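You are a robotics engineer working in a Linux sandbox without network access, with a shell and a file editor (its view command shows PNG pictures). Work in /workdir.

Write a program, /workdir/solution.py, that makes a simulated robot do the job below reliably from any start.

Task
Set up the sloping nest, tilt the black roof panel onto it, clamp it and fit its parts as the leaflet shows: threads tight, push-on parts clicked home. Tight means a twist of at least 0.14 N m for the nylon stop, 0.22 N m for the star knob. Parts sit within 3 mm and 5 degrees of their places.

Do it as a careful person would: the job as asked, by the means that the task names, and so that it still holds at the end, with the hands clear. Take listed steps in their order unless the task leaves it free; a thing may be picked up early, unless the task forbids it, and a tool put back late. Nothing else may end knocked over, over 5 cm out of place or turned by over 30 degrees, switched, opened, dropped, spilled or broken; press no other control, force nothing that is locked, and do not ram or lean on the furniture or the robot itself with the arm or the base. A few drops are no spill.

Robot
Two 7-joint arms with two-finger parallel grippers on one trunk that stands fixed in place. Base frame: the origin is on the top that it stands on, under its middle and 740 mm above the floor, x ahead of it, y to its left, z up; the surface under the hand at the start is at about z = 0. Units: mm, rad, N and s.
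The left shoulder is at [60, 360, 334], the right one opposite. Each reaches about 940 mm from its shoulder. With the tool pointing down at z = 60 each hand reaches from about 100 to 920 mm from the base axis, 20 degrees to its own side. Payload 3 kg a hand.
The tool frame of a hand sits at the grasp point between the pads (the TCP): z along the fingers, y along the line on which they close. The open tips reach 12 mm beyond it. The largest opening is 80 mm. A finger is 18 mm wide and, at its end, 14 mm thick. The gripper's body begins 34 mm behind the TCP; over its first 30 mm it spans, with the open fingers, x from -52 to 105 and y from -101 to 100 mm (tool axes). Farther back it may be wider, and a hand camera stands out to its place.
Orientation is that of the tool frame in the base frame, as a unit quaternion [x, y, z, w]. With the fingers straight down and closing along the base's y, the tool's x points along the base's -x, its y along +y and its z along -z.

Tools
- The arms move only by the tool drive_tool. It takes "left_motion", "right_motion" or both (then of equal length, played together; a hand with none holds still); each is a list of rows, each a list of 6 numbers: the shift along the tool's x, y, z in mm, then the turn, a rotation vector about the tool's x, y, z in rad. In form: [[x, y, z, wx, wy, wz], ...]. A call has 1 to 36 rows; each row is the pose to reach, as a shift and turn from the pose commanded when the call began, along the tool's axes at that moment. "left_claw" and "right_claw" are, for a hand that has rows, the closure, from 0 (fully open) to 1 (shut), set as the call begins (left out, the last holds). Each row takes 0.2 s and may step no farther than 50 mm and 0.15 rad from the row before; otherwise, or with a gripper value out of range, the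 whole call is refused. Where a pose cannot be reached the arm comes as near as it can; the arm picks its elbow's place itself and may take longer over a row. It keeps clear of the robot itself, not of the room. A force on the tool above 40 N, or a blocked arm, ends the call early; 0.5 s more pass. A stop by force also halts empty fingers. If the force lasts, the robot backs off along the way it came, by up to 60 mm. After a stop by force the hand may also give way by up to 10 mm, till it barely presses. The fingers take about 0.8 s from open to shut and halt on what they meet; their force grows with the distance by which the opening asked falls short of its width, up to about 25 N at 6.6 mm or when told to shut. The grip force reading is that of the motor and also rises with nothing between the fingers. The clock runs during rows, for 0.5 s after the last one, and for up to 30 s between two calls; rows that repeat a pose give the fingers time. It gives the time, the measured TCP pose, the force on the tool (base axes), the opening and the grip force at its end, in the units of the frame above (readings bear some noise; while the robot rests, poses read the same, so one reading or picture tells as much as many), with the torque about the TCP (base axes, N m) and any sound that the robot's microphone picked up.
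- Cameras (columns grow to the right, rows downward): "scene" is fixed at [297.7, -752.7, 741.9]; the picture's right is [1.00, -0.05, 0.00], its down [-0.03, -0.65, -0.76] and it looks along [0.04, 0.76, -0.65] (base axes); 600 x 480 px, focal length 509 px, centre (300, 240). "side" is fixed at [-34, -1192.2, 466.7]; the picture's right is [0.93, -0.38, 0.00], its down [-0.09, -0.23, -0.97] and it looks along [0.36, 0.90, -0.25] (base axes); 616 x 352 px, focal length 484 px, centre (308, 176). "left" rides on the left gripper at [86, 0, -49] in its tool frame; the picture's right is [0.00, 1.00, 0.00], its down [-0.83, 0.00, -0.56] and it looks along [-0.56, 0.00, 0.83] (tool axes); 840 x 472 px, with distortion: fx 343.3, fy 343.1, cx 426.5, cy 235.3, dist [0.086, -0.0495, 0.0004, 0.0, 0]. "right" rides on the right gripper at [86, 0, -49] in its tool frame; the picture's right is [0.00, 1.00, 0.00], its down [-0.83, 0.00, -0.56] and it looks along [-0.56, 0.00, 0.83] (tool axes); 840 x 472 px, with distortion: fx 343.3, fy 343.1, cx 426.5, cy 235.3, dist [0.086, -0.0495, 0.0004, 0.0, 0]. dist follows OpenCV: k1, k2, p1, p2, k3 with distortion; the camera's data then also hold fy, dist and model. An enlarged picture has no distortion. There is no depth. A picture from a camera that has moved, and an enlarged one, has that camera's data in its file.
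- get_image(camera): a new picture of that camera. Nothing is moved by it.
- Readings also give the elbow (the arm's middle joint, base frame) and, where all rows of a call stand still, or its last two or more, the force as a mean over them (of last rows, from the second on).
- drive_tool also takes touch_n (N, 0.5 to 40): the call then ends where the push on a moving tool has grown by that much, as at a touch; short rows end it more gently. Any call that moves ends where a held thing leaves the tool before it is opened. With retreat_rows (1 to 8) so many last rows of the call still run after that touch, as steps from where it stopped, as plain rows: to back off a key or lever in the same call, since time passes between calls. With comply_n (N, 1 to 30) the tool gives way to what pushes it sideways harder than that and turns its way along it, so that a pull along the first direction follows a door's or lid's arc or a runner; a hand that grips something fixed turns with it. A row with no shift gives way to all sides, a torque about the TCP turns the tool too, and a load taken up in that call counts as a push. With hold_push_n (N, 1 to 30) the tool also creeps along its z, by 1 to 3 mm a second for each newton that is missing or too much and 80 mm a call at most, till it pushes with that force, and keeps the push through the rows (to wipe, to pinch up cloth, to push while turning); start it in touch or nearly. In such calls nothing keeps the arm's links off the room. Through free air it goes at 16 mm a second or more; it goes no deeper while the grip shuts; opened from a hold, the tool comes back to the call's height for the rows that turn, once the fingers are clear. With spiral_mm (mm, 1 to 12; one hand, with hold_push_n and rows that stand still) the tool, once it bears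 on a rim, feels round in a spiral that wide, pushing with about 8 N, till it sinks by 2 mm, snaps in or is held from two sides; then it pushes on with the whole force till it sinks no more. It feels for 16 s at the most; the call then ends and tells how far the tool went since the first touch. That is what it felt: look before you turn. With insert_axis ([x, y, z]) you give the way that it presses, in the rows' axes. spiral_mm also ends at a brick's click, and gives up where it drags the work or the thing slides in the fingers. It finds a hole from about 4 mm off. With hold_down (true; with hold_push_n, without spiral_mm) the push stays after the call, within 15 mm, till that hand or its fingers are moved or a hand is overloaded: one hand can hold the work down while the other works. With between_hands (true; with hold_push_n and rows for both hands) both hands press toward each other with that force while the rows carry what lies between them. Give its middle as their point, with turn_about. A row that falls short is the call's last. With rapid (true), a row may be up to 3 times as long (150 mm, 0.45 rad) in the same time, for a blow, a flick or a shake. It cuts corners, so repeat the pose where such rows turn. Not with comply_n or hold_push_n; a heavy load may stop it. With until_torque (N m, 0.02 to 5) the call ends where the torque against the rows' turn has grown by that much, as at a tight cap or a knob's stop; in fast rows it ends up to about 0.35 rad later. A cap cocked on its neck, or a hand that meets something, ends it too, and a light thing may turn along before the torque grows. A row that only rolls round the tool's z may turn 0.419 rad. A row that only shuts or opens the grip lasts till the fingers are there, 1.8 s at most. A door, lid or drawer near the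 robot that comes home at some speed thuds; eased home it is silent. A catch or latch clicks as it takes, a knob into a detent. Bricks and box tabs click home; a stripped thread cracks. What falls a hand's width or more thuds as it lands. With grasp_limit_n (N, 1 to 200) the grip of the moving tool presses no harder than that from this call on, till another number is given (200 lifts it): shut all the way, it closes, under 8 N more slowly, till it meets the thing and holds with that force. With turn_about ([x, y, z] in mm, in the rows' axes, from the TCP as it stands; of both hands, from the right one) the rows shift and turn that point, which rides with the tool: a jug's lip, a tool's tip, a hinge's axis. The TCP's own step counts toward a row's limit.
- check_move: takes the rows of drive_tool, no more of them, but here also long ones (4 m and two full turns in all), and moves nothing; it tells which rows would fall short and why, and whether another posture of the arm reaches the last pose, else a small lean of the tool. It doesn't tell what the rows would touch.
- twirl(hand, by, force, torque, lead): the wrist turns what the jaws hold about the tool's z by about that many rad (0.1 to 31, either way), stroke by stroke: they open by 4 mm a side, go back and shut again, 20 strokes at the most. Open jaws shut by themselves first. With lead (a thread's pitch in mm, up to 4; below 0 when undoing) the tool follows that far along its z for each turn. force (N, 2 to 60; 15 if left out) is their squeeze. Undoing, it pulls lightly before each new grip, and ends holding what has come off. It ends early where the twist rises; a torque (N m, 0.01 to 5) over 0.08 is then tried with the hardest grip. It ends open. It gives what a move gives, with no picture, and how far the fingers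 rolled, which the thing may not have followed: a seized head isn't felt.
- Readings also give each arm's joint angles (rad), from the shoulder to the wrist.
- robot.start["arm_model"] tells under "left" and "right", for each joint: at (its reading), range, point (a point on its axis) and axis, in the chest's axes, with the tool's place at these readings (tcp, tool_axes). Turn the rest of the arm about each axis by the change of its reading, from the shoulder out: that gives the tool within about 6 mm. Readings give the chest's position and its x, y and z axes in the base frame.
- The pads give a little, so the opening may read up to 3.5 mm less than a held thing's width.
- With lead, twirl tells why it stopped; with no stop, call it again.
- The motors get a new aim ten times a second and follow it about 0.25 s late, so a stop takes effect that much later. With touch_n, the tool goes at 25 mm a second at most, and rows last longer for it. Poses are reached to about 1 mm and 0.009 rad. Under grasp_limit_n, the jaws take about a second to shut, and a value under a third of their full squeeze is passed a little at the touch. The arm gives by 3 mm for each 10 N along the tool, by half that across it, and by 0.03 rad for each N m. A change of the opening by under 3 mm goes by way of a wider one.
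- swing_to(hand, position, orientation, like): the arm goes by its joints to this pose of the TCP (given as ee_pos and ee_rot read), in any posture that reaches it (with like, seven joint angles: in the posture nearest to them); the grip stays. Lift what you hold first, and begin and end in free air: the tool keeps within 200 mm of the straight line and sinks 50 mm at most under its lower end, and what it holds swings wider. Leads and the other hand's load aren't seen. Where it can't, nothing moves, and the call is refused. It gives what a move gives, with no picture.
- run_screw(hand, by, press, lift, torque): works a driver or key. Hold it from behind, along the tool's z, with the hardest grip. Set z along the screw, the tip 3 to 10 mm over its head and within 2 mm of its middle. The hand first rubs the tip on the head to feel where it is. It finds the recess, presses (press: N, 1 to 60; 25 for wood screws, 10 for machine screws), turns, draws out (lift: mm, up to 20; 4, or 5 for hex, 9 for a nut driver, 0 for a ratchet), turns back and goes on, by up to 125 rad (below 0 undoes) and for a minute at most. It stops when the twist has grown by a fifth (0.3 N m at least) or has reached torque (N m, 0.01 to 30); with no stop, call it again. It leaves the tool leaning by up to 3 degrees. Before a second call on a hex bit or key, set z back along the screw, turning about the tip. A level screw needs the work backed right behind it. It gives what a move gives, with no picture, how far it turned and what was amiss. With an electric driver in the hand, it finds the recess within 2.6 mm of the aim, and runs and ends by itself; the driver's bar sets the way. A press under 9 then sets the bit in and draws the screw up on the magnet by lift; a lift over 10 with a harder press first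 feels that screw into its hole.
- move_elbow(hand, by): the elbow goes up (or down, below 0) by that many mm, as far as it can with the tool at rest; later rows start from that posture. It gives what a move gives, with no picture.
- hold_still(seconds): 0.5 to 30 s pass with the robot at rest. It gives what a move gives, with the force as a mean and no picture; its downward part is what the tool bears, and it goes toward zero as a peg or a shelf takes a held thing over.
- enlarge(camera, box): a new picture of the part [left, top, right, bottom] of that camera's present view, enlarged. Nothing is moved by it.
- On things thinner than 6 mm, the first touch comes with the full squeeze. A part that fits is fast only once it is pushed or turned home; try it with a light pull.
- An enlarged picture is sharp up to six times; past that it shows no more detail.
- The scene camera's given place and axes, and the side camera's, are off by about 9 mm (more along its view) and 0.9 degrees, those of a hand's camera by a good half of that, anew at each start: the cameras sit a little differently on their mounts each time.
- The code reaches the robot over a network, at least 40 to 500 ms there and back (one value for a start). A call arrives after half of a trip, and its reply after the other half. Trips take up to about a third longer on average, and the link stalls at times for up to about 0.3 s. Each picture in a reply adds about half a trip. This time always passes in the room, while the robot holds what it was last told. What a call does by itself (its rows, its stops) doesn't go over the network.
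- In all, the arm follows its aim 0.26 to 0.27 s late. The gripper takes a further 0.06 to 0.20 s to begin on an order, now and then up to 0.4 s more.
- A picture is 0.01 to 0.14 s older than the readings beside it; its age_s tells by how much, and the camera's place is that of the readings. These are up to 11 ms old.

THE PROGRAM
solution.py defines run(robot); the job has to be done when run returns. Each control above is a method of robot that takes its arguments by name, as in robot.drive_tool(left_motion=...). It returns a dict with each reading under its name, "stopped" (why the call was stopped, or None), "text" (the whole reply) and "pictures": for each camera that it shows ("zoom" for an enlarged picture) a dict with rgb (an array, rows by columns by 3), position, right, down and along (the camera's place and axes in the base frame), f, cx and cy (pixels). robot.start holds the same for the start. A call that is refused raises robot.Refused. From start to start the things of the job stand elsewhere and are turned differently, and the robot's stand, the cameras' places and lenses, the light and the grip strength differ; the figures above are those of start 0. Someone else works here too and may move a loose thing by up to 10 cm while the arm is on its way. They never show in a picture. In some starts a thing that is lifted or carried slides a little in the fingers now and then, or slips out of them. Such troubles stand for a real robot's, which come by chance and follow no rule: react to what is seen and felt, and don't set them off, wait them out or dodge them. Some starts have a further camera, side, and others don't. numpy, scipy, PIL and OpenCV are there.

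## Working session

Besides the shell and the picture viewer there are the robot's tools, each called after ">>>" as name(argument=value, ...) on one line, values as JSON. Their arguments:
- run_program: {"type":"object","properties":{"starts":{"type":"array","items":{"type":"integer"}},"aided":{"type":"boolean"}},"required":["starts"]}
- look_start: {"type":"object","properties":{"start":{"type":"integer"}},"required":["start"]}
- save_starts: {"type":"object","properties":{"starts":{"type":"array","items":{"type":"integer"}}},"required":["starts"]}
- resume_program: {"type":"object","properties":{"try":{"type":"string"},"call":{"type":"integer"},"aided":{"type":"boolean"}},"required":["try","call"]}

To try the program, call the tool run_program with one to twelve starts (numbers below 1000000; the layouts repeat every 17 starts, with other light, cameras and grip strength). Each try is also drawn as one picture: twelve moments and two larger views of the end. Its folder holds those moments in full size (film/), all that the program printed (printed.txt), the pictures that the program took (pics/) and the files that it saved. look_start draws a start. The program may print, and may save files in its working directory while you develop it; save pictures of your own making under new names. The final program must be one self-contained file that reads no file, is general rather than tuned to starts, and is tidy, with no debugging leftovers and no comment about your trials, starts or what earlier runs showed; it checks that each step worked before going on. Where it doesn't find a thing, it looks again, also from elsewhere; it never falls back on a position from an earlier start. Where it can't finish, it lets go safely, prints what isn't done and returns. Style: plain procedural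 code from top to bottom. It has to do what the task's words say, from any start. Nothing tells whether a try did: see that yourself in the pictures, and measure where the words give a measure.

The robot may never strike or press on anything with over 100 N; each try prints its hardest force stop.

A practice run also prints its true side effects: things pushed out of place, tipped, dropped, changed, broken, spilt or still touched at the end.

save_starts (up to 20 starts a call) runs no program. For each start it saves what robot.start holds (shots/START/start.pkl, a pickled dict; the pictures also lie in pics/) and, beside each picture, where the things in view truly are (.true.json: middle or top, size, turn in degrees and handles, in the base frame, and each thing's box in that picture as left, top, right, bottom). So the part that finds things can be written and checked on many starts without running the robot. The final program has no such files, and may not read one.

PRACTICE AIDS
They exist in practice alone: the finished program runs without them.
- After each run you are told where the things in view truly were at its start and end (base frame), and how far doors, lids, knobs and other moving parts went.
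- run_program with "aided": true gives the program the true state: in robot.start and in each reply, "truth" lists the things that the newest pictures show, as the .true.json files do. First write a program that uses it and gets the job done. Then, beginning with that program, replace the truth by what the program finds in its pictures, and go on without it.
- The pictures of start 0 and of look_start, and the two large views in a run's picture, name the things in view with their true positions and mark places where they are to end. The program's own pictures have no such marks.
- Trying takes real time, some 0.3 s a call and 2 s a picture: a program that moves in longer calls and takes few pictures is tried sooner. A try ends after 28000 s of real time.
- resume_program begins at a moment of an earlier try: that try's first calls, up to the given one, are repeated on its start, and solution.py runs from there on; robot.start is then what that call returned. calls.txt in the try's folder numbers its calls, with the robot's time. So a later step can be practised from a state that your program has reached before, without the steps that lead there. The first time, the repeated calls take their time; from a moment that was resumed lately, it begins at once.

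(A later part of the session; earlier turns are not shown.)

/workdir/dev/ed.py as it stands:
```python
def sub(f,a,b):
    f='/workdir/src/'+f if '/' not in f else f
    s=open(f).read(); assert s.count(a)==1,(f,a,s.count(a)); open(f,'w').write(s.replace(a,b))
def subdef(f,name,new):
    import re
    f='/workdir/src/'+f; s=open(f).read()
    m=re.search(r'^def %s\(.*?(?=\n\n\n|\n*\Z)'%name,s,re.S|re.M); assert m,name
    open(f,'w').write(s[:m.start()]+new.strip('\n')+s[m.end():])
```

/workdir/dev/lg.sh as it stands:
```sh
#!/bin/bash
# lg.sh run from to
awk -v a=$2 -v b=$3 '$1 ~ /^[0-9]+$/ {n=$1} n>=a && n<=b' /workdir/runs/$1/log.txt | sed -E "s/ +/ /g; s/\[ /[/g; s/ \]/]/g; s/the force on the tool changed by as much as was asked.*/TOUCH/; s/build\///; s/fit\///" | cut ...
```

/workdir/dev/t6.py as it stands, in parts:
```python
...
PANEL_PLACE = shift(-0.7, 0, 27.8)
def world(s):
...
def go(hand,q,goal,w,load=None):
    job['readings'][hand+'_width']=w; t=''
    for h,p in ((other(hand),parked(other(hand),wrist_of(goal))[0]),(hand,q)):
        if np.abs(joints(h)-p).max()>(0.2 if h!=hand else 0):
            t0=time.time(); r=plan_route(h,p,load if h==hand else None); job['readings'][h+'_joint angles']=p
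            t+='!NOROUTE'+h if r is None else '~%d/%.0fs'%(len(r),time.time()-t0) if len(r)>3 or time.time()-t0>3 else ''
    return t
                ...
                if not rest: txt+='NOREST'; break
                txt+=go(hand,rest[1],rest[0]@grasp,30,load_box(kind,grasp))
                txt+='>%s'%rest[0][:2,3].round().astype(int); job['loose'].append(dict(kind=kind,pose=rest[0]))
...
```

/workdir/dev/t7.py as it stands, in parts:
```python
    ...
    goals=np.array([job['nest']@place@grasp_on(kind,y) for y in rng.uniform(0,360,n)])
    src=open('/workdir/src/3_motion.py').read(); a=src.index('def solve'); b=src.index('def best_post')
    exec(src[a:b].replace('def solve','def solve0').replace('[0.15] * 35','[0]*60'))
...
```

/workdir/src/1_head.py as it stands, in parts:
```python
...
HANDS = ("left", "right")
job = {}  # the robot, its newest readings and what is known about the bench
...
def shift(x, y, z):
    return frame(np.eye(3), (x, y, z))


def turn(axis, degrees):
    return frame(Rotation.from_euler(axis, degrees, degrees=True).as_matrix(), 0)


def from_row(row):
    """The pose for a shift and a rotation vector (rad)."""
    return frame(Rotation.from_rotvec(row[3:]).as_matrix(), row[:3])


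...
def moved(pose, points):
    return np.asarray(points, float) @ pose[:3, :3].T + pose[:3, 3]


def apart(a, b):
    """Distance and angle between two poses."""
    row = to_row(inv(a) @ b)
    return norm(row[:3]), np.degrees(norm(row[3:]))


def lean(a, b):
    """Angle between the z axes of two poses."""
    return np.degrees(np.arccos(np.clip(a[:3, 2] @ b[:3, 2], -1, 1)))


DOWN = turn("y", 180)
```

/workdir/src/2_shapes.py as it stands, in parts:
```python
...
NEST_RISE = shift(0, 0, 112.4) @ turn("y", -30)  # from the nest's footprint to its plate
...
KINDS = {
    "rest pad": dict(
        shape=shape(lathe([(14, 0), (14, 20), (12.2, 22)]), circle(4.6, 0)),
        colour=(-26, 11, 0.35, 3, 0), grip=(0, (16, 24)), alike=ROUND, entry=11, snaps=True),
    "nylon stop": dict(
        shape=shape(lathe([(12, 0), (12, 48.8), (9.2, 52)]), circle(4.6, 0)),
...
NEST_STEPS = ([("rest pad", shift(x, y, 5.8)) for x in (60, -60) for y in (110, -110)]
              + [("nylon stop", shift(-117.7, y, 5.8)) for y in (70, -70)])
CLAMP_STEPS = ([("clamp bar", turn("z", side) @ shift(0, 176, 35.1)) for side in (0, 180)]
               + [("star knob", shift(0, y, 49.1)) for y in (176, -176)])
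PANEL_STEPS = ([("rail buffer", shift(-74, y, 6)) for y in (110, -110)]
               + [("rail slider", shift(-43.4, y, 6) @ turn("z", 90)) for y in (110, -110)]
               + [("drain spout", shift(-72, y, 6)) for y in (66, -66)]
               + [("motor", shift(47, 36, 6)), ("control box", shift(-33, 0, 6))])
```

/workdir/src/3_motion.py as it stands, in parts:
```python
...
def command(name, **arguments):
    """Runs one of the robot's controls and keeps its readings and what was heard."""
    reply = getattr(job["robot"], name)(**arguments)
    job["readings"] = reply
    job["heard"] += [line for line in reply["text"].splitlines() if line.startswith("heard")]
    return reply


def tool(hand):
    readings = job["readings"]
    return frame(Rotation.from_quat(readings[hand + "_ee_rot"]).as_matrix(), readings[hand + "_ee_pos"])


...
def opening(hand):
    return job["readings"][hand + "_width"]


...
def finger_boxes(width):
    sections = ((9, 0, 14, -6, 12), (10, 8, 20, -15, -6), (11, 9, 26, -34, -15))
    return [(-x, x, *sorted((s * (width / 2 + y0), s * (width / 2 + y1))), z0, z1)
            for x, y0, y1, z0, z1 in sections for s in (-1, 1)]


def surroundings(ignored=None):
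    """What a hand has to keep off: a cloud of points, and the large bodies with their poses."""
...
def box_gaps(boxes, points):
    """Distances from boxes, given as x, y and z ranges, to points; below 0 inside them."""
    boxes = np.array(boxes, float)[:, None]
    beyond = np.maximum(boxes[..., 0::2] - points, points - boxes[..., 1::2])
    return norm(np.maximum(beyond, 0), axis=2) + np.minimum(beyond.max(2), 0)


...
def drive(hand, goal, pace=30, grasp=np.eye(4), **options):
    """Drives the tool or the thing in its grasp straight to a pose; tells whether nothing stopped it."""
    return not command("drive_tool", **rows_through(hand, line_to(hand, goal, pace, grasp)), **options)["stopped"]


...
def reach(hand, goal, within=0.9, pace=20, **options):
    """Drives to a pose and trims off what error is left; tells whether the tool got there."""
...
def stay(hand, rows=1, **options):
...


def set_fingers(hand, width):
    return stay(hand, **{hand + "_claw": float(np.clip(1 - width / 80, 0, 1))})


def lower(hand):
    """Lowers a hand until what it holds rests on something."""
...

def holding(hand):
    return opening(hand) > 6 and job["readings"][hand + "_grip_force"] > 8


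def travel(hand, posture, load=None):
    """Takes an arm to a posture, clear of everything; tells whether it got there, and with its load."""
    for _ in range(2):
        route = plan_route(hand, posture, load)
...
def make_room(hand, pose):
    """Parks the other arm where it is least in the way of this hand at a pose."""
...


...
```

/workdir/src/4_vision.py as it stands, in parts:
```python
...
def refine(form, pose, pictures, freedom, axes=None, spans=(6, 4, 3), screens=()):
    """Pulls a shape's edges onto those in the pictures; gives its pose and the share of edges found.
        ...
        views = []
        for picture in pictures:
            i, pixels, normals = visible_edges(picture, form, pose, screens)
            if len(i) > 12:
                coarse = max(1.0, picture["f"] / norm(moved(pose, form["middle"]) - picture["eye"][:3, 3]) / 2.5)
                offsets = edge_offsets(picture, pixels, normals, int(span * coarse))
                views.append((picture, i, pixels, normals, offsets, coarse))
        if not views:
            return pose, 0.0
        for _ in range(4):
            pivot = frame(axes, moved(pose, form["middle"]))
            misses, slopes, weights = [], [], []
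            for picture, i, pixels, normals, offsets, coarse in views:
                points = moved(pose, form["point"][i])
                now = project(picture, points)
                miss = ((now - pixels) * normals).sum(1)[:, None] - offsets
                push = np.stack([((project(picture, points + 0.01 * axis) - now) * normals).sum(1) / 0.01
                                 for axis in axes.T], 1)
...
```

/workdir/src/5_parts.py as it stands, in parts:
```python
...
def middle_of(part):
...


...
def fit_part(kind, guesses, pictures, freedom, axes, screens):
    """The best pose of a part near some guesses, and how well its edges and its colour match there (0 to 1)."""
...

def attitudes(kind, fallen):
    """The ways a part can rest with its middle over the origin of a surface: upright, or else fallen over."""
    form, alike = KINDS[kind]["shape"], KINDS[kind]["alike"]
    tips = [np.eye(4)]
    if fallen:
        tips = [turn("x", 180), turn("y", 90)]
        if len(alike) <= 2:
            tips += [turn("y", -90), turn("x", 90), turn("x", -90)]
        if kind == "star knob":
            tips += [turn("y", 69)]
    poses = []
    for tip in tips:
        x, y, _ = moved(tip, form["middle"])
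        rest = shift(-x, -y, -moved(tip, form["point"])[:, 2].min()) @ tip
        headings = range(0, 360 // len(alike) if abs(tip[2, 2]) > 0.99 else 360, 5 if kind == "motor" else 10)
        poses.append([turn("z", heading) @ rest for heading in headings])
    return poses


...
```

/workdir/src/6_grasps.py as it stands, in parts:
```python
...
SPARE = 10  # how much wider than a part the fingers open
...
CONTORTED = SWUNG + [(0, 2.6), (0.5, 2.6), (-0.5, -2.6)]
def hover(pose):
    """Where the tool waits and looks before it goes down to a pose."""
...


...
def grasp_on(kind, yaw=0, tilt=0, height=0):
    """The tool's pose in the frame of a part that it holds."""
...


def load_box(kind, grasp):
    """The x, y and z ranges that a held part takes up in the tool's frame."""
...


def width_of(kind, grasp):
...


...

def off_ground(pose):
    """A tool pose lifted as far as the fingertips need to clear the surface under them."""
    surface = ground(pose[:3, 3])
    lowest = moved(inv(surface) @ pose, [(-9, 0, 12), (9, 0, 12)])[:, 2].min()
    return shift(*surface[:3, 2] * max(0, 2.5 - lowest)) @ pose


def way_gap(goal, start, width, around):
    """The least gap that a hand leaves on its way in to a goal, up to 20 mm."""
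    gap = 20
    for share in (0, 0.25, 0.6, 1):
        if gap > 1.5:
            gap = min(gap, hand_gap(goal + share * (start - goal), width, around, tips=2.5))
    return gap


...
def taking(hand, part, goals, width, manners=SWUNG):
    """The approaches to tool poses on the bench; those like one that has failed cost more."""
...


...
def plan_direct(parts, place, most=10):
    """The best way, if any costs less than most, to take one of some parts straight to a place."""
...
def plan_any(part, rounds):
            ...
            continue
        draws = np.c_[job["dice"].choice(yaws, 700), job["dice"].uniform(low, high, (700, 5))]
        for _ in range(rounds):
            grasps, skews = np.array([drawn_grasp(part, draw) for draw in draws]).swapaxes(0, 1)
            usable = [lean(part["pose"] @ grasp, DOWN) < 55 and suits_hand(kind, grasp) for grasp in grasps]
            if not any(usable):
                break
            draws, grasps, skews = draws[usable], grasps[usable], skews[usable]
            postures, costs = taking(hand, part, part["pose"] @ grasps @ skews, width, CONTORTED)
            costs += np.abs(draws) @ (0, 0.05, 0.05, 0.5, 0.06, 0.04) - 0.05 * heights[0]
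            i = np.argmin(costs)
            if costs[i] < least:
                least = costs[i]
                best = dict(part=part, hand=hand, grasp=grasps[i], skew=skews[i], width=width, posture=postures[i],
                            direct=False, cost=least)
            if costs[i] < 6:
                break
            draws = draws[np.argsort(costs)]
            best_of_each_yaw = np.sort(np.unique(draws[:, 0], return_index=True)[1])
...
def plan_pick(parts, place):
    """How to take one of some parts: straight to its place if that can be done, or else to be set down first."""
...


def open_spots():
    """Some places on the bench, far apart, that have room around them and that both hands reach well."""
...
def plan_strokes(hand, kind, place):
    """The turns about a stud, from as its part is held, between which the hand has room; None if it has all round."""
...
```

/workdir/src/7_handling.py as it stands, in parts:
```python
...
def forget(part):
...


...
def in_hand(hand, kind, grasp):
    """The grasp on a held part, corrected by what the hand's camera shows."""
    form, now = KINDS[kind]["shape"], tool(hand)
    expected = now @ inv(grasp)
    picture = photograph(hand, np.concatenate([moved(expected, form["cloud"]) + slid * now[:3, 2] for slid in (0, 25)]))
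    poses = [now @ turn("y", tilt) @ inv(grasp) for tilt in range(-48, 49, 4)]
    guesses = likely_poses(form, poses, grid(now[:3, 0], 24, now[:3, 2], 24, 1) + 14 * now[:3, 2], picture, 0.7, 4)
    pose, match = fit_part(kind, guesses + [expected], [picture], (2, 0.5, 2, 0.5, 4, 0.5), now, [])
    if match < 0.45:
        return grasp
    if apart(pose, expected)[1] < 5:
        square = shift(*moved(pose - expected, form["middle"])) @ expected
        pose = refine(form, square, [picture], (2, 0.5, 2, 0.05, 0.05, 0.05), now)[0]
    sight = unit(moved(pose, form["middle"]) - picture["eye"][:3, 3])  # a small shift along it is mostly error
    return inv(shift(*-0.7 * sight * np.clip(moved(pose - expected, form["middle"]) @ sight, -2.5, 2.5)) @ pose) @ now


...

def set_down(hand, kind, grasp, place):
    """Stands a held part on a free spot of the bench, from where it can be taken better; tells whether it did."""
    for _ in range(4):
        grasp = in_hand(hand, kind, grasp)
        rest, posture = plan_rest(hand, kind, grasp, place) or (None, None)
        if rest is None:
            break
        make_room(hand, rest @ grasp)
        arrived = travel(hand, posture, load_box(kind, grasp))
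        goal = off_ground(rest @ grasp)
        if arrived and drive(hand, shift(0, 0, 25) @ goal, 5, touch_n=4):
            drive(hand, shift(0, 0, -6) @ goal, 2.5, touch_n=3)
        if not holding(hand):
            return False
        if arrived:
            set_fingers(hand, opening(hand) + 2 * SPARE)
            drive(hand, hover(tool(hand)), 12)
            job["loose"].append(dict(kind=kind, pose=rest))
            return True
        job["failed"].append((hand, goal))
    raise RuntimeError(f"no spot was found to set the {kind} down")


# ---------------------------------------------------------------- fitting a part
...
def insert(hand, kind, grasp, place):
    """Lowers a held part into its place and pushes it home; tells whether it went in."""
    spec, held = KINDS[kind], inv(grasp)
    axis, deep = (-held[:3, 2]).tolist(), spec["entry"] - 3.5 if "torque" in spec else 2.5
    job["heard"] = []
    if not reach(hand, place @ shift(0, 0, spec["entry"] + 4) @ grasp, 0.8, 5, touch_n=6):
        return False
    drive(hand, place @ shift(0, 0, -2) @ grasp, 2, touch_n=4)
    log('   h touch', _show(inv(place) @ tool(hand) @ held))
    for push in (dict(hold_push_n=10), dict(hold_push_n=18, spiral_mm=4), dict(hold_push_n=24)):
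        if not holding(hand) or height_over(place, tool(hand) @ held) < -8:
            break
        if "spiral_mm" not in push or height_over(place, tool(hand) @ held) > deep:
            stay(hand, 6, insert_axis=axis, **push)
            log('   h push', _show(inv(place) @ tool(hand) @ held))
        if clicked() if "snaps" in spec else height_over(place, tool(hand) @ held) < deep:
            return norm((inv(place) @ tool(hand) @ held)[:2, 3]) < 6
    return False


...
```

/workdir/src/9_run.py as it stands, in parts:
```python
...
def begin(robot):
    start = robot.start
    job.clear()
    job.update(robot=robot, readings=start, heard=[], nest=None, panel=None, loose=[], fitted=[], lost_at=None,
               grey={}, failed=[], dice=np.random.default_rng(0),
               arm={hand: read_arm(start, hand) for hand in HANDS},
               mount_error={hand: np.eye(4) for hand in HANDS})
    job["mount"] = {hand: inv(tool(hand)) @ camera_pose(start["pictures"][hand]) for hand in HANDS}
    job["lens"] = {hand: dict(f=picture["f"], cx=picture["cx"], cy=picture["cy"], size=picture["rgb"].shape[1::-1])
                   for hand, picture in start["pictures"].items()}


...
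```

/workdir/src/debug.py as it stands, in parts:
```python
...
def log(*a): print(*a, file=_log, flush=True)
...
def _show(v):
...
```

```bash
cd /workdir; grep -n "twirl" runs/017_start107/log.txt | head -3; grep -E "tighten|h twirl" runs/017_start107/log.txt | sed -E "s/ +/ /g; s/\[ /[/g; s/ \]/]/g" | cut -c1-330 | head -40
```

```text
201:   h twirl <[0.3 0.6 3.3] [ 0.4 -0.5 -0.4]>
203:   h twirl <[-0.1  0.7  2.5] [ 0.1 -0.1 59.8]>
205:   h twirl <[-0.2  0.7  2.4] [ 0.1  0.  57.2]>
175 334.8 fasten/tighten/reach/drive r [310. 119.8 82.5] F [-0.6 0.8 -0.4] M [0. -0.01 -0.02] w 33.8 0.1 
176 335.8 fasten/tighten/reach/drive r [308.9 118.7 86.7] F [0.1 -0.6 -0.5] M [-0. 0.01 -0.] w 33.8 0.1 
177 387.5 build/fit/fasten/tighten r {'by': 12.57, 'force': 20, 'torque': 0.2, 'lead': 1.25} [310.5 120. 84.3] F [-0.2 -0.1 0.2] M [0.01 0.04 0.02] w 37.0 0.0 ['fingers rolled: 12.566', 'strokes: 5']
 h twirl <[0.3 0.6 3.3] [0.4 -0.5 -0.4]>
178 424.1 build/fit/fasten/tighten r {'by': 12.57, 'force': 20, 'torque': 0.2, 'lead': 1.25} [310.9 120.3 83.6] F [0.6 -0.2 0.4] M [0. -0.01 -0.02] w 37.3 0.0 ['fingers rolled: 5.777', 'strokes: 4', 'stopped: the twist at the wrist rose to the torque asked for']
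 h twirl <[-0.1 0.7 2.5] [0.1 -0.1 59.8]>
179 436.6 build/fit/fasten/tighten r {'by': 0.5, 'force': 20, 'torque': 0.2, 'lead': 1.25} [310.9 120.4 83.5] F [-0.4 0.1 -0.3] M [0. -0.01 0.] w 37.3 0.1 ['fingers rolled: 0.017', 'strokes: 2', 'stopped: the twist at the wrist rose to the torque asked for']
 h twirl <[-0.2 0.7 2.4] [0.1 0. 57.2]>
208 487.9 fasten/tighten/reach/drive l [310.5 -19.1 82.4] F [-0.1 -0.1 0.4] M [-0.01 0.01 0.01] w 34.1 0.0 
209 489.0 fasten/tighten/reach/drive l [308.3 -20.2 86.4] F [-0.7 0.3 0.3] M [0.01 -0.02 0.02] w 34.1 0.1 
210 531.6 build/fit/fasten/tighten l {'by': 12.57, 'force': 20, 'torque': 0.2, 'lead': 1.25} [310.5 -20.4 86.2] F [0.1 -1.1 -0.7] M [-0.01 -0. -0.01] w 37.1 0.1 ['fingers rolled: 12.566', 'strokes: 5']
 h twirl <[-0.7 0.9 5.1] [0.3 0.1 179.9]>
211 568.2 build/fit/fasten/tighten l {'by': 12.57, 'force': 20, 'torque': 0.2, 'lead': 1.25} [309.4 -20.1 84.8] F [0.1 -0.1 0.1] M [0.04 0.02 0.] w 36.7 0.0 ['fingers rolled: 6.091', 'strokes: 5', 'stopped: the twist at the wrist rose to the torque asked for']
 h twirl <[0.5 -0.7 4.4] [0.8 -0.2 -120.4]>
212 580.7 build/fit/fasten/tighten l {'by': 0.5, 'force': 20, 'torque': 0.2, 'lead': 1.25} [309.4 -20.1 84.6] F [0.7 -0.6 1.1] M [0.02 -0.01 0.01] w 37.5 0.1 ['fingers rolled: 0.017', 'strokes: 2', 'stopped: the twist at the wrist rose to the torque asked for']
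 h twirl <[0.5 -0.8 4.2] [0.7 -0.3 -123.5]>
359 919.7 fasten/tighten/reach/drive l [390.9 225.2 180.5] F [-0.2 -0.6 0.1] M [-0.03 0.01 0.02] w 41.3 0.0 
360 920.8 fasten/tighten/reach/drive l [388.6 225.7 182.5] F [0.2 -0. 0.6] M [0.01 -0.02 0.] w 41.3 0.1 
361 965.1 build/fit/fasten/tighten l {'by': 12.57, 'force': 20, 'torque': 0.3, 'lead': 1.25} [388.2 226.4 184.1] F [0.4 0.7 -0.7] M [-0.02 -0.01 0.01] w 48.8 0.0 ['fingers rolled: 12.566', 'strokes: 5']
 h twirl <[0.2 -0. 8.6] [0.8 -0.4 179.2]>
362 970.9 build/fit/fasten/tighten l {'by': 12.57, 'force': 20, 'torque': 0.3, 'lead': 1.25} [388.5 226. 183.9] F [-0.3 -0.1 1.] M [-0.1 0.02 -0.03] w 31.9 18.4 ['stopped: the force on the tool passed its limit at 40 N (the readings are from after the stop); the commanded ', 'fingers rolled: 0.698', 'strokes: 1']
 h twirl <[-0. -0.3 8.3] [0.7 0.3 122.8]>
363 1023.3 build/fit/fasten/tighten l {'by': 12.57, 'force': 20, 'torque': 0.3, 'lead': 1.25} [388.6 226.1 184.7] F [0.1 -0.2 0.8] M [-0. 0.01 -0.] w 48.6 0.0 ['fingers rolled: 12.566', 'strokes: 5']
 h twirl <[0.6 -0.5 9.] [-0.1 0.5 125.3]>
364 1083.7 build/fit/fasten/tighten l {'by': 12.57, 'force': 20, 'torque': 0.3, 'lead': 1.25} [389.1 226. 183.5] F [0.4 1.6 -0.4] M [-0.04 -0. 0.01] w 48.6 0.1 ['fingers rolled: 11.694', 'strokes: 6', 'stopped: the twist at the wrist rose to the torque asked for']
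 h twirl <[0.4 -0.5 7.7] [0.6 -0.2 -142.7]>
365 1096.7 build/fit/fasten/tighten l {'by': 0.5, 'force': 20, 'torque': 0.3, 'lead': 1.25} [388.9 226.2 183.6] F [-0. -0.8 1.] M [-0. 0.03 -0.02] w 49.1 0.0 ['fingers rolled: 0.017', 'strokes: 2', 'stopped: the twist at the wrist rose to the torque asked for']
 h twirl <[0.6 -0.2 7.9] [0.5 0. -143.5]>
390 1181.3 build/fit/fasten/tighten l {'by': 12.57, 'force': 20, 'torque': 0.3, 'lead': 1.25} [390. -125.6 180.4] F [-0.1 -0.1 -0.] M [0.01 0.02 0.04] w 48.6 0.1 ['fingers rolled: 12.566', 'strokes: 5']
 h twirl <[-0.1 -0.7 4.8] [-0.4 -0.1 180.]>
391 1236.3 build/fit/fasten/tighten l {'by': 12.57, 'force': 20, 'torque': 0.3, 'lead': 1.25} [392.5 -126.3 178.1] F [0.1 -0.5 0.1] M [0.04 0.01 -0.01] w 48.7 0.0 ['fingers rolled: 12.566', 'strokes: 6']
 h twirl <[-0.1 0.5 1.6] [-0.4 -0.1 -179.7]>
392 1291.7 build/fit/fasten/tighten l {'by': 12.57, 'force': 20, 'torque': 0.3, 'lead': 1.25} [393.1 -125.8 175.4] F [0.4 -0.4 -0.7] M [-0.02 0.02 -0.01] w 48.7 0.0 ['fingers rolled: 12.566', 'strokes: 6']
 h twirl <[0. -0.4 -1.1] [-0.3 0.1 -179.7]>
393 1305.0 build/fit/fasten/tighten l {'by': 12.57, 'force': 20, 'torque': 0.3, 'lead': 1.25} [393.4 -125.8 175.2] F [-0.6 -0.1 0.1] M [-0. -0.01 0.] w 48.7 0.1 ['fingers rolled: 0.192', 'strokes: 2', 'stopped: the twist at the wrist rose to the torque asked for']
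 h twirl <[0.1 -0.2 -1.4] [-0.6 0.2 159.6]>
394 1317.7 build/fit/fasten/tighten l {'by': 0.5, 'force': 20, 'torque': 0.3, 'lead': 1.25} [393.6 -126.2 175.2] F [0.6 1. 0.3] M [-0.03 0. -0.] w 48.7 0.0 ['fingers rolled: 0.017', 'strokes: 2', 'stopped: the twist at the wrist rose to the torque asked for']
 h twirl <[0.2 0. -1.5] [-0.3 -0. 159.]>
```

```bash
cd /workdir; dev/lg.sh 017_start7 440 470 330 | grep -v "travel/swing"; grep -h spiral runs/017_start112/log.txt | cut -c1-500
```

```text
440 1054.8 pick/set_fingers/stay r {'right_claw': 1.0} [189. -145.4 28.1] F [0.5 -0. 0.] M [-0.02 -0.04 0.02] w 31.4 30.2 
441 1056.8 pick/drive r [195. -133.7 93.5] F [0.2 -0.2 0.1] M [-0. 0.01 -0.03] w 31.4 30.0 
446 PIC 59 fasten/in_hand
 in hand <[-0.6 -0.3 -2.8] [-0. 0. -0.]>
447 1066.0 fasten/insert/reach/drive r {'touch_n': 6} [332.4 375.7 196.8] F [0.2 -1.2 -0.2] M [-0.02 0.02 0.01] w 31.4 30.2 
448 1066.8 fasten/insert/reach/drive r {'touch_n': 6} [332.6 375.1 194.7] F [0.5 0.2 0.4] M [-0. 0.02 -0.01] w 31.4 30.1 
449 1067.6 fasten/insert/reach/drive r {'touch_n': 6} [332.5 375.4 197.] F [-0.4 0.6 -0.4] M [-0.01 -0.02 -0.] w 31.4 29.9 
450 1068.4 fasten/insert/reach/drive r {'touch_n': 6} [332.6 375.5 195.9] F [-0.4 -0.3 0.1] M [-0.01 -0.02 0.] w 31.4 29.6 
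451 1070.0 fasten/insert/drive r {'touch_n': 4} [335.3 375.8 189.8] F [-0.4 -0.2 -0.8] M [0.04 -0.02 -0.] w 31.4 29.6 ['stopped in row 5 (right hand): TOUCH
 h touch <[-0.5 -0.4 9.3] [-0.1 -0. -0.5]>
452 1071.8 fasten/insert/stay r {'hold_push_n': 10} [335.4 375.8 189.8] F [2.5 -6.7 -9.6] M [0.1 -0.07 0.01] w 31.4 30.1 
 h push <[-0.4 -0.3 9.3] [-0.1 -0. -0.1]>
453 1077.1 fasten/insert/stay r {'hold_push_n': 18, 'spiral_mm': 4} [335.4 375.8 189.8] F [-0.4 -1. -0.8] M [-0.01 -0.04 -0.01] w 31.4 30.2 ['the right tool went since the first touch: [0.0, 0.0, 0.0]', 'stopped in row 6 (right hand): it sank and bears again, or is held from two sides; the commanded pose is now t']
 h push <[-0.5 -0.3 9.3] [-0.1 0.1 0.2]>
454 1078.9 fasten/insert/stay r {'hold_push_n': 24} [335.4 375.8 189.8] F [9.4 -12.3 -21.3] M [0.19 -0.13 0.12] w 31.4 30.2 
 h push <[-0.5 -0.3 9.3] [-0.1 0.1 0.2]>
455 1080.2 fasten/withdraw/drive r [334.4 376.2 193.3] F [0. -0.3 0.6] M [0.01 -0.01 -0.03] w 31.4 30.3 
456 1081.8 fasten/withdraw/drive r [319. 375.1 241.9] F [-0.1 -0.5 -0.5] M [0. -0.01 -0.] w 31.4 30.1 
457 PIC 60 fasten/in_hand
 in hand <[-0.9 -0.7 -3.2] [-0. 0. -0.]>
458 1085.3 fasten/insert/reach/drive r {'touch_n': 6} [333. 376.3 196.1] F [-0.4 -0.1 1.4] M [-0.01 0.01 0.02] w 31.4 29.4 
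459 1086.1 fasten/insert/reach/drive r {'touch_n': 6} [332.6 375.5 195.9] F [-0.3 0.7 0.5] M [-0.01 0. 0.] w 31.4 30.2 
460 1087.9 fasten/insert/drive r {'touch_n': 4} [335.4 375.7 189.9] F [0.1 -0.5 -0.8] M [-0.02 0.04 -0.03] w 31.6 30.4 ['stopped in row 6 (right hand): TOUCH
 h touch <[-0.7 -0.6 9.] [-0. 0. -0.1]>
461 1089.7 fasten/insert/stay r {'hold_push_n': 10} [335.4 375.7 189.9] F [6. -4.6 -8.1] M [0.03 0.02 -0.] w 31.6 30.0 
 h push <[-0.8 -0.6 9.] [-0. 0.2 -0.2]>
462 1094.5 fasten/insert/stay r {'hold_push_n': 18, 'spiral_mm': 4} [335.4 375.7 189.9] F [0.6 0.1 -0.3] M [-0.04 0.02 0.] w 31.6 30.4 ['the right tool went since the first touch: [0.0, 0.0, 0.0]', 'stopped in row 6 (right hand): it sank and bears again, or is held from two sides; the commanded pose is now t']
 h push <[-0.7 -0.6 9.] [0.1 0.1 -0.5]>
463 1096.2 fasten/insert/stay r {'hold_push_n': 24} [335.4 375.8 189.9] F [10.2 -11.7 -21.8] M [0.22 -0.13 0.1] w 31.6 30.0 
 h push <[-0.9 -0.6 9.] [-0. 0.2 -0.5]>
464 1097.6 fasten/withdraw/drive r [334.2 376.2 192.2] F [0.1 -0.3 0.5] M [0. 0.01 0.] w 31.6 29.7 
465 1099.2 fasten/withdraw/drive r [318.4 375. 243.6] F [0.1 1. 0.5] M [0.01 0. 0.01] w 31.6 30.1 
466 PIC 61 fasten/in_hand
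 in hand <[-1. -0.6 -3.2] [-0. 0. -0.]>
467 1102.8 fasten/insert/reach/drive r {'touch_n': 6} [333.6 375.1 195.1] F [-0.4 -0.1 -0.4] M [-0. -0. 0.01] w 31.6 30.1 
468 1103.6 fasten/insert/reach/drive r {'touch_n': 6} [332.3 375.4 196.6] F [-0. 0.2 -0.3] M [0.02 -0.02 0.01] w 31.6 29.8 
469 1105.4 fasten/insert/drive r {'touch_n': 4} [335.5 375.9 190.1] F [1.3 -0.5 -0.7] M [-0. -0. -0.07] w 31.6 30.5 ['stopped in row 6 (right hand): TOUCH
 h touch <[-0.9 -0.5 9.1] [-0.2 0. 0.3]>
470 1107.2 fasten/insert/stay r {'hold_push_n': 10} [335.5 376. 190.1] F [5.3 -9.1 -7.5] M [-0.07 0.02 -0.01] w 31.6 30.1 
 h push <[-1. -0.4 9.1] [-0.2 0. 0.1]>
214 468.5 fit/fasten/insert/stay r {'hold_push_n': 18, 'spiral_mm': 4} [256.7  29.2  85.9] F [-1.1  0.3 -0.2] M [-0.01 -0.06  0.02] w 23.2 34.3 ['the right tool went since the first touch: [1.0, -0.9, -5.9]', 'stopped in row 6 (right hand): it sank and bears again, or is held from two sides; the commanded pose is now t']
565 1568.8 fit/fasten/insert/stay r {'hold_push_n': 18, 'spiral_mm': 4} [395.  117.5 179.1] F [-0.2  0.  -0.9] M [0.06 0.02 0.04] w 43.9 33.8 ['the right tool went since the first touch: [4.7, -3.1, -9.6]', 'heard: snap', 'stopped in row 6 (right hand): it sank and bears again, or is held from two sides; the commanded pose is now t']
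```

```bash
cd /workdir; cp -r src src_017; cat > /tmp/e1.py <<'EOF'
exec(open('/workdir/dev/ed.py').read())
sub('6_grasps.py','for share in (0, 0.25, 0.6, 1):','for share in (0, 0.3, 0.6, 1, 0.15, 0.45, 0.8):')
sub('6_grasps.py','''def off_ground(pose):''','''def finger_gap(part, goal, width):
    """How near the open fingers come to a part on their way in to a goal."""
    cloud, way_in = moved(part["pose"], KINDS[part["kind"]]["shape"]["cloud"]), (hover(goal) - goal)[:3, 3]
    passed = np.concatenate([cloud - share * way_in for share in (0, 0.12, 0.25, 0.4)])
    return box_gaps(finger_boxes(width)[:2], moved(inv(goal), passed)).min()


def off_ground(pose):''')
sub('6_grasps.py','''            postures, costs = taking(hand, part, part["pose"] @ grasps @ skews, width, CONTORTED)
            costs += np.abs(draws) @ (0, 0.05, 0.05, 0.5, 0.06, 0.04) - 0.05 * heights[0]
''','''            goals = part["pose"] @ grasps @ skews
            postures, costs = taking(hand, part, goals, width, CONTORTED)
            costs += np.abs(draws) @ (0, 0.05, 0.05, 0.5, 0.06, 0.04) - 0.05 * heights[0]
            costs += [2 * max(0, 1.5 - finger_gap(part, goal, width)) for goal in goals]
''')
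subdef('3_motion.py','set_fingers','''
def set_fingers(hand, width):
    job["shut"][hand] = width == 0
    stay(hand, **{hand + "_claw": float(np.clip(1 - width / 80, 0, 1))})
''')
subdef('3_motion.py','holding','''
def holding(hand):
    """Whether a hand holds something; a grip that has gone slack is shut again first."""
    if job["shut"].get(hand) and job["readings"][hand + "_grip_force"] < 8:
        set_fingers(hand, 0)
    return opening(hand) > 6 and job["readings"][hand + "_grip_force"] >= 8
''')
sub('9_run.py','grey={}, failed=[]','grey={}, shut={}, failed=[]')
subdef('7_handling.py','tighten','''
def as_held(hand, place):
    """A round part's place, turned so that the fingers close along its x."""
    across = (inv(place) @ tool(hand))[:2, 1]
    return place @ turn("z", np.degrees(np.arctan2(-across[1], -across[0])))


def tighten(hand, kind, place):
    """Screws down the part between the open fingers until it twice withstands its torque; tells whether it did."""
    place, roll, withstood = as_held(hand, place @ shift(0, 0, 3)), 0, 0
    stroke = plan_strokes(hand, kind, place)
    first, last = stroke or (0, 720)
    for _ in range(4400 // (last - first)):
        *passed, goal = [place @ turn("z", -angle) @ grasp_on(kind)
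                         for angle in np.linspace(roll, first, abs(roll - first) // 90 + 2)[1:]]
        if not (all(drive(hand, pose, 45) for pose in passed) and reach(hand, goal, 1.2, 45)):
            break
        reply = command("twirl", hand=hand, by=0.5 if withstood else float(np.radians(last - first)), force=20,
                        torque=KINDS[kind]["torque"], lead=1.25)
        log('   h twirl', _show(inv(place) @ tool(hand) @ inv(grasp_on(kind))))
        if holding(hand):
            set_fingers(hand, opening(hand) + SPARE)
        place, roll = (place, last) if stroke else (as_held(hand, place), 0)
        withstood = withstood + 1 if "rose to the torque" in reply["text"] else 0
        if withstood == 2 or "hold nothing" in reply["text"]:
            break
    return withstood == 2
''')
sub('7_handling.py','''            stay(hand, 6, insert_axis=axis, **push)
''','''            if "held from two sides" in stay(hand, 6, insert_axis=axis, **push)["text"]:
                deep += 3
''')
sub('7_handling.py','''    if apart(pose, expected)[1] < 5:
        square = shift(*moved(pose - expected, form["middle"])) @ expected
        pose = refine(form, square, [picture], (2, 0.5, 2, 0.05, 0.05, 0.05), now)[0]
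''','''    square = shift(*moved(pose - expected, form["middle"])) @ expected
    square, square_match = fit_part(kind, [square], [picture], (2, 0.5, 2, 0.05, 0.05, 0.05), now, [])
    if apart(pose, expected)[1] < (9 if square_match > match - 0.17 else 4):
        pose = square
''')
EOF
python /tmp/e1.py; grep -n "def fit_part" -A9 src/5_parts.py
```

```text
71:def fit_part(kind, guesses, pictures, freedom, axes, screens):
72-    """The best pose of a part near some guesses, and how well its edges and its colour match there (0 to 1)."""
73-    form = KINDS[kind]["shape"]
74-    pose, support = best_fit(form, guesses, pictures, freedom, axes=axes, screens=screens)
75-    if support == 0:
76-        return None, 0.0
77-    inner = moved(pose, form["inner"])
78-    return pose, support * min(1.0, share_tinted(pictures, KINDS[kind]["colour"], inner, screens) / 0.4)
79-
80-
```

```bash
cd /workdir; cat > /tmp/e2.py <<'EOF'
exec(open('/workdir/dev/ed.py').read())
sub('5_parts.py','''        return None, 0.0
    inner''','''        return pose, 0.0
    inner''')
subdef('5_parts.py','attitudes','''
def resting(kind, tip):
    """The pose of a part that is tipped in some way and touches a surface, with its middle over the origin."""
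    form = KINDS[kind]["shape"]
    return shift(*-moved(tip, form["middle"])[:2], -moved(tip, form["point"])[:, 2].min()) @ tip


def attitudes(kind, fallen):
    """The ways a part can rest, each in all its headings: upright, or else fallen over."""
    alike, tips = KINDS[kind]["alike"], [np.eye(4)]
    if fallen:
        tips = [turn("x", 180), turn("y", 90)]
        if len(alike) <= 2:
            tips += [turn("y", -90), turn("x", 90), turn("x", -90)]
        if kind == "star knob":
            tips += [turn("y", 69)]
    return [[turn("z", heading) @ resting(kind, tip)
             for heading in range(0, 360 // len(alike) if abs(tip[2, 2]) > 0.99 else 360, 5 if kind == "motor" else 10)]
            for tip in tips]
''')
subdef('6_grasps.py','plan_rest','''
def releases(kind, grasp):
    """Ways to let a held part go, upright first: its pose then, perhaps leaning a little, and the one it drops into."""
    tilt, ways = lean(grasp, DOWN), []
    axis = np.copysign(1, grasp[2, 0]) * grasp[:3, 1]  # tipping the part about it brings the hand upright
    for quarter, share in product((0, 90, 180), (0, 0.3, 0.6)):
        rest = resting(kind, from_row(np.r_[0, 0, 0, -np.radians(quarter) * axis]))
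        points = moved(rest, KINDS[kind]["shape"]["point"])
        footing = np.ptp(points[points[:, 2] < 1] @ np.cross(axis, (0, 0, 1)))
        safe = share * min(50, np.degrees(np.arctan(footing / points[:, 2].max())))
        if safe <= abs(tilt - quarter) < safe + 70:
            angle = quarter + np.sign(tilt - quarter) * safe
            ways.append((resting(kind, from_row(np.r_[0, 0, 0, -np.radians(angle) * axis])), rest))
    return ways


def plan_rest(hand, kind, grasp, place):
    """How to set a held part down for a better grasp: the part as it will lie, the tool's pose and a posture; or None."""
    fallback, spots, cloud = None, open_spots(), surroundings()[0]
    for release, rest in releases(kind, grasp):
        for spot in spots:
            seats = [shift(*spot) @ turn("z", heading) for heading in range(0, 360, 30)]
            goals = [off_ground(seat @ release @ grasp) for seat in seats]
            postures, costs = taking(hand, None, goals, width_of(kind, grasp) + SPARE)
            usable = [i for i in np.argsort(costs) if costs[i] < 8
                      and box_gaps([load_box(kind, np.eye(4))], moved(inv(seats[i] @ rest), cloud)).min() > 15]
            for i in usable[:1 if len(KINDS[kind]["alike"]) > 2 else None]:
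                part = dict(kind=kind, pose=seats[i] @ rest)
                fallback = fallback or (part, goals[i], postures[i])
                if rest[2, 2] < 0.7 or plan_direct([part], place, 8):
                    return part, goals[i], postures[i]
        if fallback:
            break
    return fallback
''')
subdef('7_handling.py','set_down','''
def set_down(hand, kind, grasp, place):
    """Stands a held part on a free spot of the bench, from where it can be taken better; tells whether it did."""
    for _ in range(4):
        grasp = in_hand(hand, kind, grasp)
        plan = plan_rest(hand, kind, grasp, place)
        if plan is None:
            break
        part, goal, posture = plan
        make_room(hand, goal)
        arrived = travel(hand, posture, load_box(kind, grasp))
        if arrived and drive(hand, shift(0, 0, 25) @ goal, 5, touch_n=4):
            drive(hand, shift(0, 0, -6) @ goal, 2.5, touch_n=3)
        if not holding(hand):
            return False
        if arrived:
            set_fingers(hand, opening(hand) + 2 * SPARE)
            drive(hand, hover(tool(hand)), 12)
            job["loose"].append(part)
            return True
        job["failed"].append((hand, goal))
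    raise RuntimeError(f"no spot was found to set the {kind} down")
''')
EOF
python /tmp/e2.py
cat > dev/t15.py <<'EOF'
"""fallen parts: how many regrasps until a direct plan"""
exec(open('/workdir/dev/t6.py').read().split("#MAIN")[0])
rng=np.random.default_rng(int(sys.argv[2]))
s=int(sys.argv[1])
for kind in (sys.argv[3:] or KINDS):
  for poses in attitudes(kind,True):
    world(s); t0=time.time()
    allsteps=[(k,job['nest']@p) for k,p in NEST_STEPS+CLAMP_STEPS]+[(k,job['nest']@PANEL_PLACE@p) for k,p in PANEL_STEPS]
    for n,(k,place) in enumerate(allsteps):
        if n==6: job['panel']=job['nest']@PANEL_PLACE
        if k==kind and (n==len(allsteps)-1 or allsteps[n+1][0]!=kind): break
        forget([p for p in job['loose'] if p['kind']==k][0]); job['fitted'].append(dict(kind=k,pose=place))
    part=[p for p in job['loose'] if p['kind']==kind][0]; cloud=surroundings(part)[0]; c=part['pose'][:2,3].copy()
    for _ in range(200):
        part['pose']=shift(*c+rng.normal(size=2)*35,0)@poses[rng.integers(len(poses))]
        if box_gaps([load_box(kind,np.eye(4))],moved(inv(part['pose']),cloud)).min()>12 and (np.abs(moved(NEST_RISE@inv(job['nest']),middle_of(part))[:2])>(135,220)).any(): break
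    txt='%s %s:'%(kind.split()[-1],[int(x) for x in np.r_[part['pose'][:2,3],Rotation.from_matrix(poses[0][:3,:3]).as_rotvec(degrees=True)[:2]]])
    for k in range(6):
        parts=[p for p in job['loose'] if p['kind']==kind]
        plan=plan_pick(parts,place)
        if not plan: txt+='NOPICK'; break
        part,hand,grasp,q=(plan[k] for k in ('part','hand','grasp','posture'))
        txt+=go(hand,q,part['pose']@grasp,plan['width']); forget(part)
        txt+=' '+hand[0].upper()+'%.0f'%(lean(grasp,DOWN)*np.sign(grasp[2,0]))+'w%.0f(%.0f)'%(plan['width'],plan['cost'])
        if plan['direct']: txt+=' ok'; break
        rest=plan_rest(hand,kind,grasp,place)
        if not rest: txt+='NOREST'; break
        txt+=go(hand,rest[2],rest[1],30,load_box(kind,grasp))
        txt+='>%.0f/%.0f'%(lean(rest[0]['pose'],np.eye(4)),lean(rest[1]@inv(grasp),np.eye(4))); job['loose'].append(rest[0])
    else: txt+=' FAIL'
    print(txt,'%.0fs'%(time.time()-t0),flush=True)
EOF
sed -i 's/txt+=go(hand,rest\[1\],rest\[0\]@grasp,30,load_box(kind,grasp))/txt+=go(hand,rest[2],rest[1],30,load_box(kind,grasp))/; s/txt+=.>%s.%rest\[0\]\[:2,3\].round().astype(int); job\[.loose.\].append(dict(kind=kind,pose=rest\[0\]))/txt+=">%s"%rest[0]["pose"][:2,3].round().astype(int); job["loose"].append(rest[0])/' dev/t6.py
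export OMP_NUM_THREADS=1 OPENBLAS_NUM_THREADS=1; (timeout 550 python dev/t15.py 1 0 > /tmp/a.txt 2>&1 &  timeout 550 python dev/t15.py 2 1 > /tmp/b.txt 2>&1; wait); cat /tmp/a.txt; echo; cat /tmp/b.txt
```

```text
pad [224, 299, 180, 0]: R-170w34(14)>180/180~4/0s L-129w34(10)>90/101 R-91w34(7)>90/90 R-82w34(6)>90/90 R-85w34(6)>90/90 R-85w34(6)>90/90 FAIL 77s
pad [213, 283, 0, 89]: R-96w34(9)>90/90 R-88w34(6)>90/90 R-84w34(6)>90/90 R-83w34(6)>90/90 R-87w34(6)>90/90 R-88w34(6)>90/90 FAIL 72s
stop [130, 148, 180, 0]: L-134w30(8)>90/105 R92w30(8)>90/90 R-69w30(7)>90/90 R59w30(6)>0/0 R-0w34(3) ok 58s
stop [97, 84, 0, 89]: R-119w30(9)>90/90 R-89w30(8)>90/90 R-84w30(7)>90/90 R-84w30(7)>90/90 R-85w30(7)>90/90 R-87w30(7)>90/90 FAIL 79s
bar [181, -18, 180, 0]: R-150w28(10)>180/180 R-143w28(10)>180/180 R-145w28(10)>180/180 R-144w28(10)>180/180 R-149w28(10)>180/180 R-144w28(10)>180/180 FAIL 74s
bar [192, -57, 0, 89]: L80w60(9)>0/30 R-0w32(4) ok 8s
bar [184, -38, 0, -89]: L-65w60(6)>0/30 R-0w32(4) ok 8s
bar [218, 8, 89, 0]: R110w28(12)>90/90 L-83w28(6)>90/90 R-78w28(6)>90/90 R-55w28(5)>0/30 R-15w32(5) ok 19s
bar [198, 20, -89, 0]: L116w28(10)>90/90 R-81w28(6)>90/90 R-74w28(6)>90/90 R-62w28(5)>0/30 R-15w32(4) ok 23s
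knob [243, -102, 180, 0]: L-128w37(9)>90/95 L-64w37(6)>90/90 L-77w37(6)>90/90 L-75w37(6)>90/90 R-68w37(6)>90/90 L-68w37(6)>90/90 FAIL 51s
knob [231, -145, 0, 89]: L-40w41(5)>0/0 L-0w41(3) ok 8s
knob [201, -123, 0, 69]: L-45w41(5)>0/9 L-0w41(3) ok 4s

pad [271, 64, 180, 0]: R-125w34(9)>90/90 L-55w34(6)>0/30 R-0w38(4) ok 27s
pad [206, 59, 0, 89]: R-83w34(7)>90/90 L-54w34(6)>0/30 R-0w38(4) ok 24s
stop [269, -55, 180, 0]: R-127w30(9)>90/105 R-67w30(6)>90/90 R-57w30(6)>0/15 R-0w34(3) ok 45s
stop [286, -43, 0, 89]: L-36w30(6)>0/0 R-0w34(3) ok 14s
bar [186, -160, 180, 0]: L-150w28(10)>180/180 R-142w60(10)>90/109 R-70w60(6)>90/90 R-47w60(6)>0/15 R-0w32(4) ok 41s
bar [182, -202, 0, 89]: R-42w60(6)>0/15 R-0w32(4) ok 5s
bar [202, -173, 0, -89]: L-72w60(7)>90/90 L-61w60(5)>0/30 R-0w32(4) ok 15s
bar [154, -193, 89, 0]: L-60w28(5)>0/30 R-0w32(4) ok 5s
bar [188, -181, -89, 0]: L-74w28(6)>90/90 R55w28(5)>0/0 R-0w32(4) ok 10s
knob [235, -254, 180, 0]: R-134w41(10)>90/102 R-73w41(6)>90/90 R-40w41(5)>0/0 R-0w41(4) ok 32s
knob [308, -255, 0, 89]: L81w41(6)>0/19 R-0w41(4) ok 13s
knob [372, -212, 0, 69]: L-41w41(5)>0/0 R-0w41(4) ok 6s
buffer [413, -296, 180, 0]: R-138w22(10)>90/105 L-37w22(6)>0/0 R-0w26(4) ok 33s
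buffer [412, -280, 0, 89]: L-39w22(6)>0/0 R-0w26(4) ok 17s
slider [333, -346, 180, 0]: L-126w50(9)>90/90 R-45w50(6)>0/0 R-0w26(4) ok 18s
slider [343, -344, 0, 89]: R-51w50(6)>0/7 R-0w26(4) ok 8s
slider [397, -318, 0, -89]: L-48w50(6)>0/7 R-0w26(4) ok 8s
slider [383, -280, 89, 0]: R-38w22(4)>0/0 R-0w26(4) ok 4s
slider [384, -333, -89, 0]: R-39w22(4)>0/0 R-0w26(4) ok 4s
spout [334, -189, 180, 0]: R-129w25(10)>90/102 R-67w25(6)>90/90 R-68w25(6)>90/90 R-69w25(6)>90/90 R-66w25(6)>90/90 R-66w25(6)>90/90 FAIL 74s
spout [344, -155, 0, 89]: L-44w25(5)>0/9 R-0w29(4) ok 18s
motor [484, -238, 180, 0]: L-125w50(12)>90/90 R-38w50(4)>0/15 R-0w54(4) ok 31s
motor [646, -224, 0, 89]:NOPICK 1s
motor [608, -254, 0, -89]:NOPICK 1s
motor [613, -220, 89, 0]: R-39w50(4)>0/15 R-0w54(4) ok 4s
motor [548, -211, -89, 0]:NOPICK 15s
box [536, -395, 180, 0]: R-129w40(9)>90/90 R-80w40(6)>90/90 R-60w40(5)>0/30 R-0w44(4) ok 17s
box [535, -365, 0, 89]: R-38w62(5)>0/15 R-0w44(4) ok 6s
box [532, -364, 0, -89]: R-39w62(4)>0/15 R-0w44(4) ok 3s
box [503, -324, 89, 0]: R-38w40(4)>0/15 R-0w44(4) ok 3s
box [422, -378, -89, 0]: R-36w40(4)>0/0 R-0w44(4) ok 3s
```

```bash
cd /workdir; cat > /tmp/t.py <<'EOF'
exec(open('/workdir/dev/t6.py').read().split("#MAIN")[0])
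for s in (1,2,3):
  world(s)
  for spot in open_spots()[:3]:
    kind='rest pad'
    out=[]
    for hand in HANDS:
        goals=[off_ground(shift(*spot)@turn('z',h)@resting(kind,turn('y',90))@grasp_on(kind,yaw,t)) for h in range(0,360,30) for yaw,t in ((90,45),(90,-45),(270,45),(270,-45))]
        goals=[g for g in goals if lean(g,DOWN)<55]
        c=taking(hand,None,goals,34,CONTORTED)[1].reshape(12,-1).min(1)
        out.append(hand[0]+' '.join('%2.0f'%x if x<99 else ' -' for x in c))
    print(s,spot[:2],' | '.join(out))
EOF
python /tmp/t.py
```

```text
1 [ 620. -140.] l -  -  -  -  -  -  5  3  -  -  -  - | r -  -  -  -  -  -  4  3  4  3  -  -
1 [ 400. -140.] l -  -  -  -  -  -  -  -  -  2  -  - | r -  -  -  -  -  -  -  -  -  3  -  -
1 [ 600. -220.] l -  -  -  -  7  4  3  3  -  -  -  - | r -  -  -  -  7  3  3  3  3  3  3  -
2 [160.  40.] l -  -  3  5  -  -  -  -  -  -  -  - | r -  -  3  2  -  -  -  -  -  -  -  -
2 [ 460. -240.] l -  -  -  -  -  -  -  -  -  -  -  - | r -  -  -  -  -  -  -  -  3  -  -  3
2 [ 520. -280.] l -  -  -  -  -  -  -  -  -  -  -  - | r -  -  -  -  -  -  -  3  -  -  -  -
3 [160. -40.] l -  -  -  -  -  -  -  -  -  2  2  3 | r -  -  -  -  -  -  -  -  -  5  3  3
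3 [ 400. -380.] l -  -  2  2  2  2  2  -  -  -  -  - | r 2  2  2  2  3  4  -  4  3  2  2  2
3 [260.  80.] l -  -  -  -  -  -  -  -  -  -  -  - | r -  -  -  -  -  -  -  -  -  -  -  -
```

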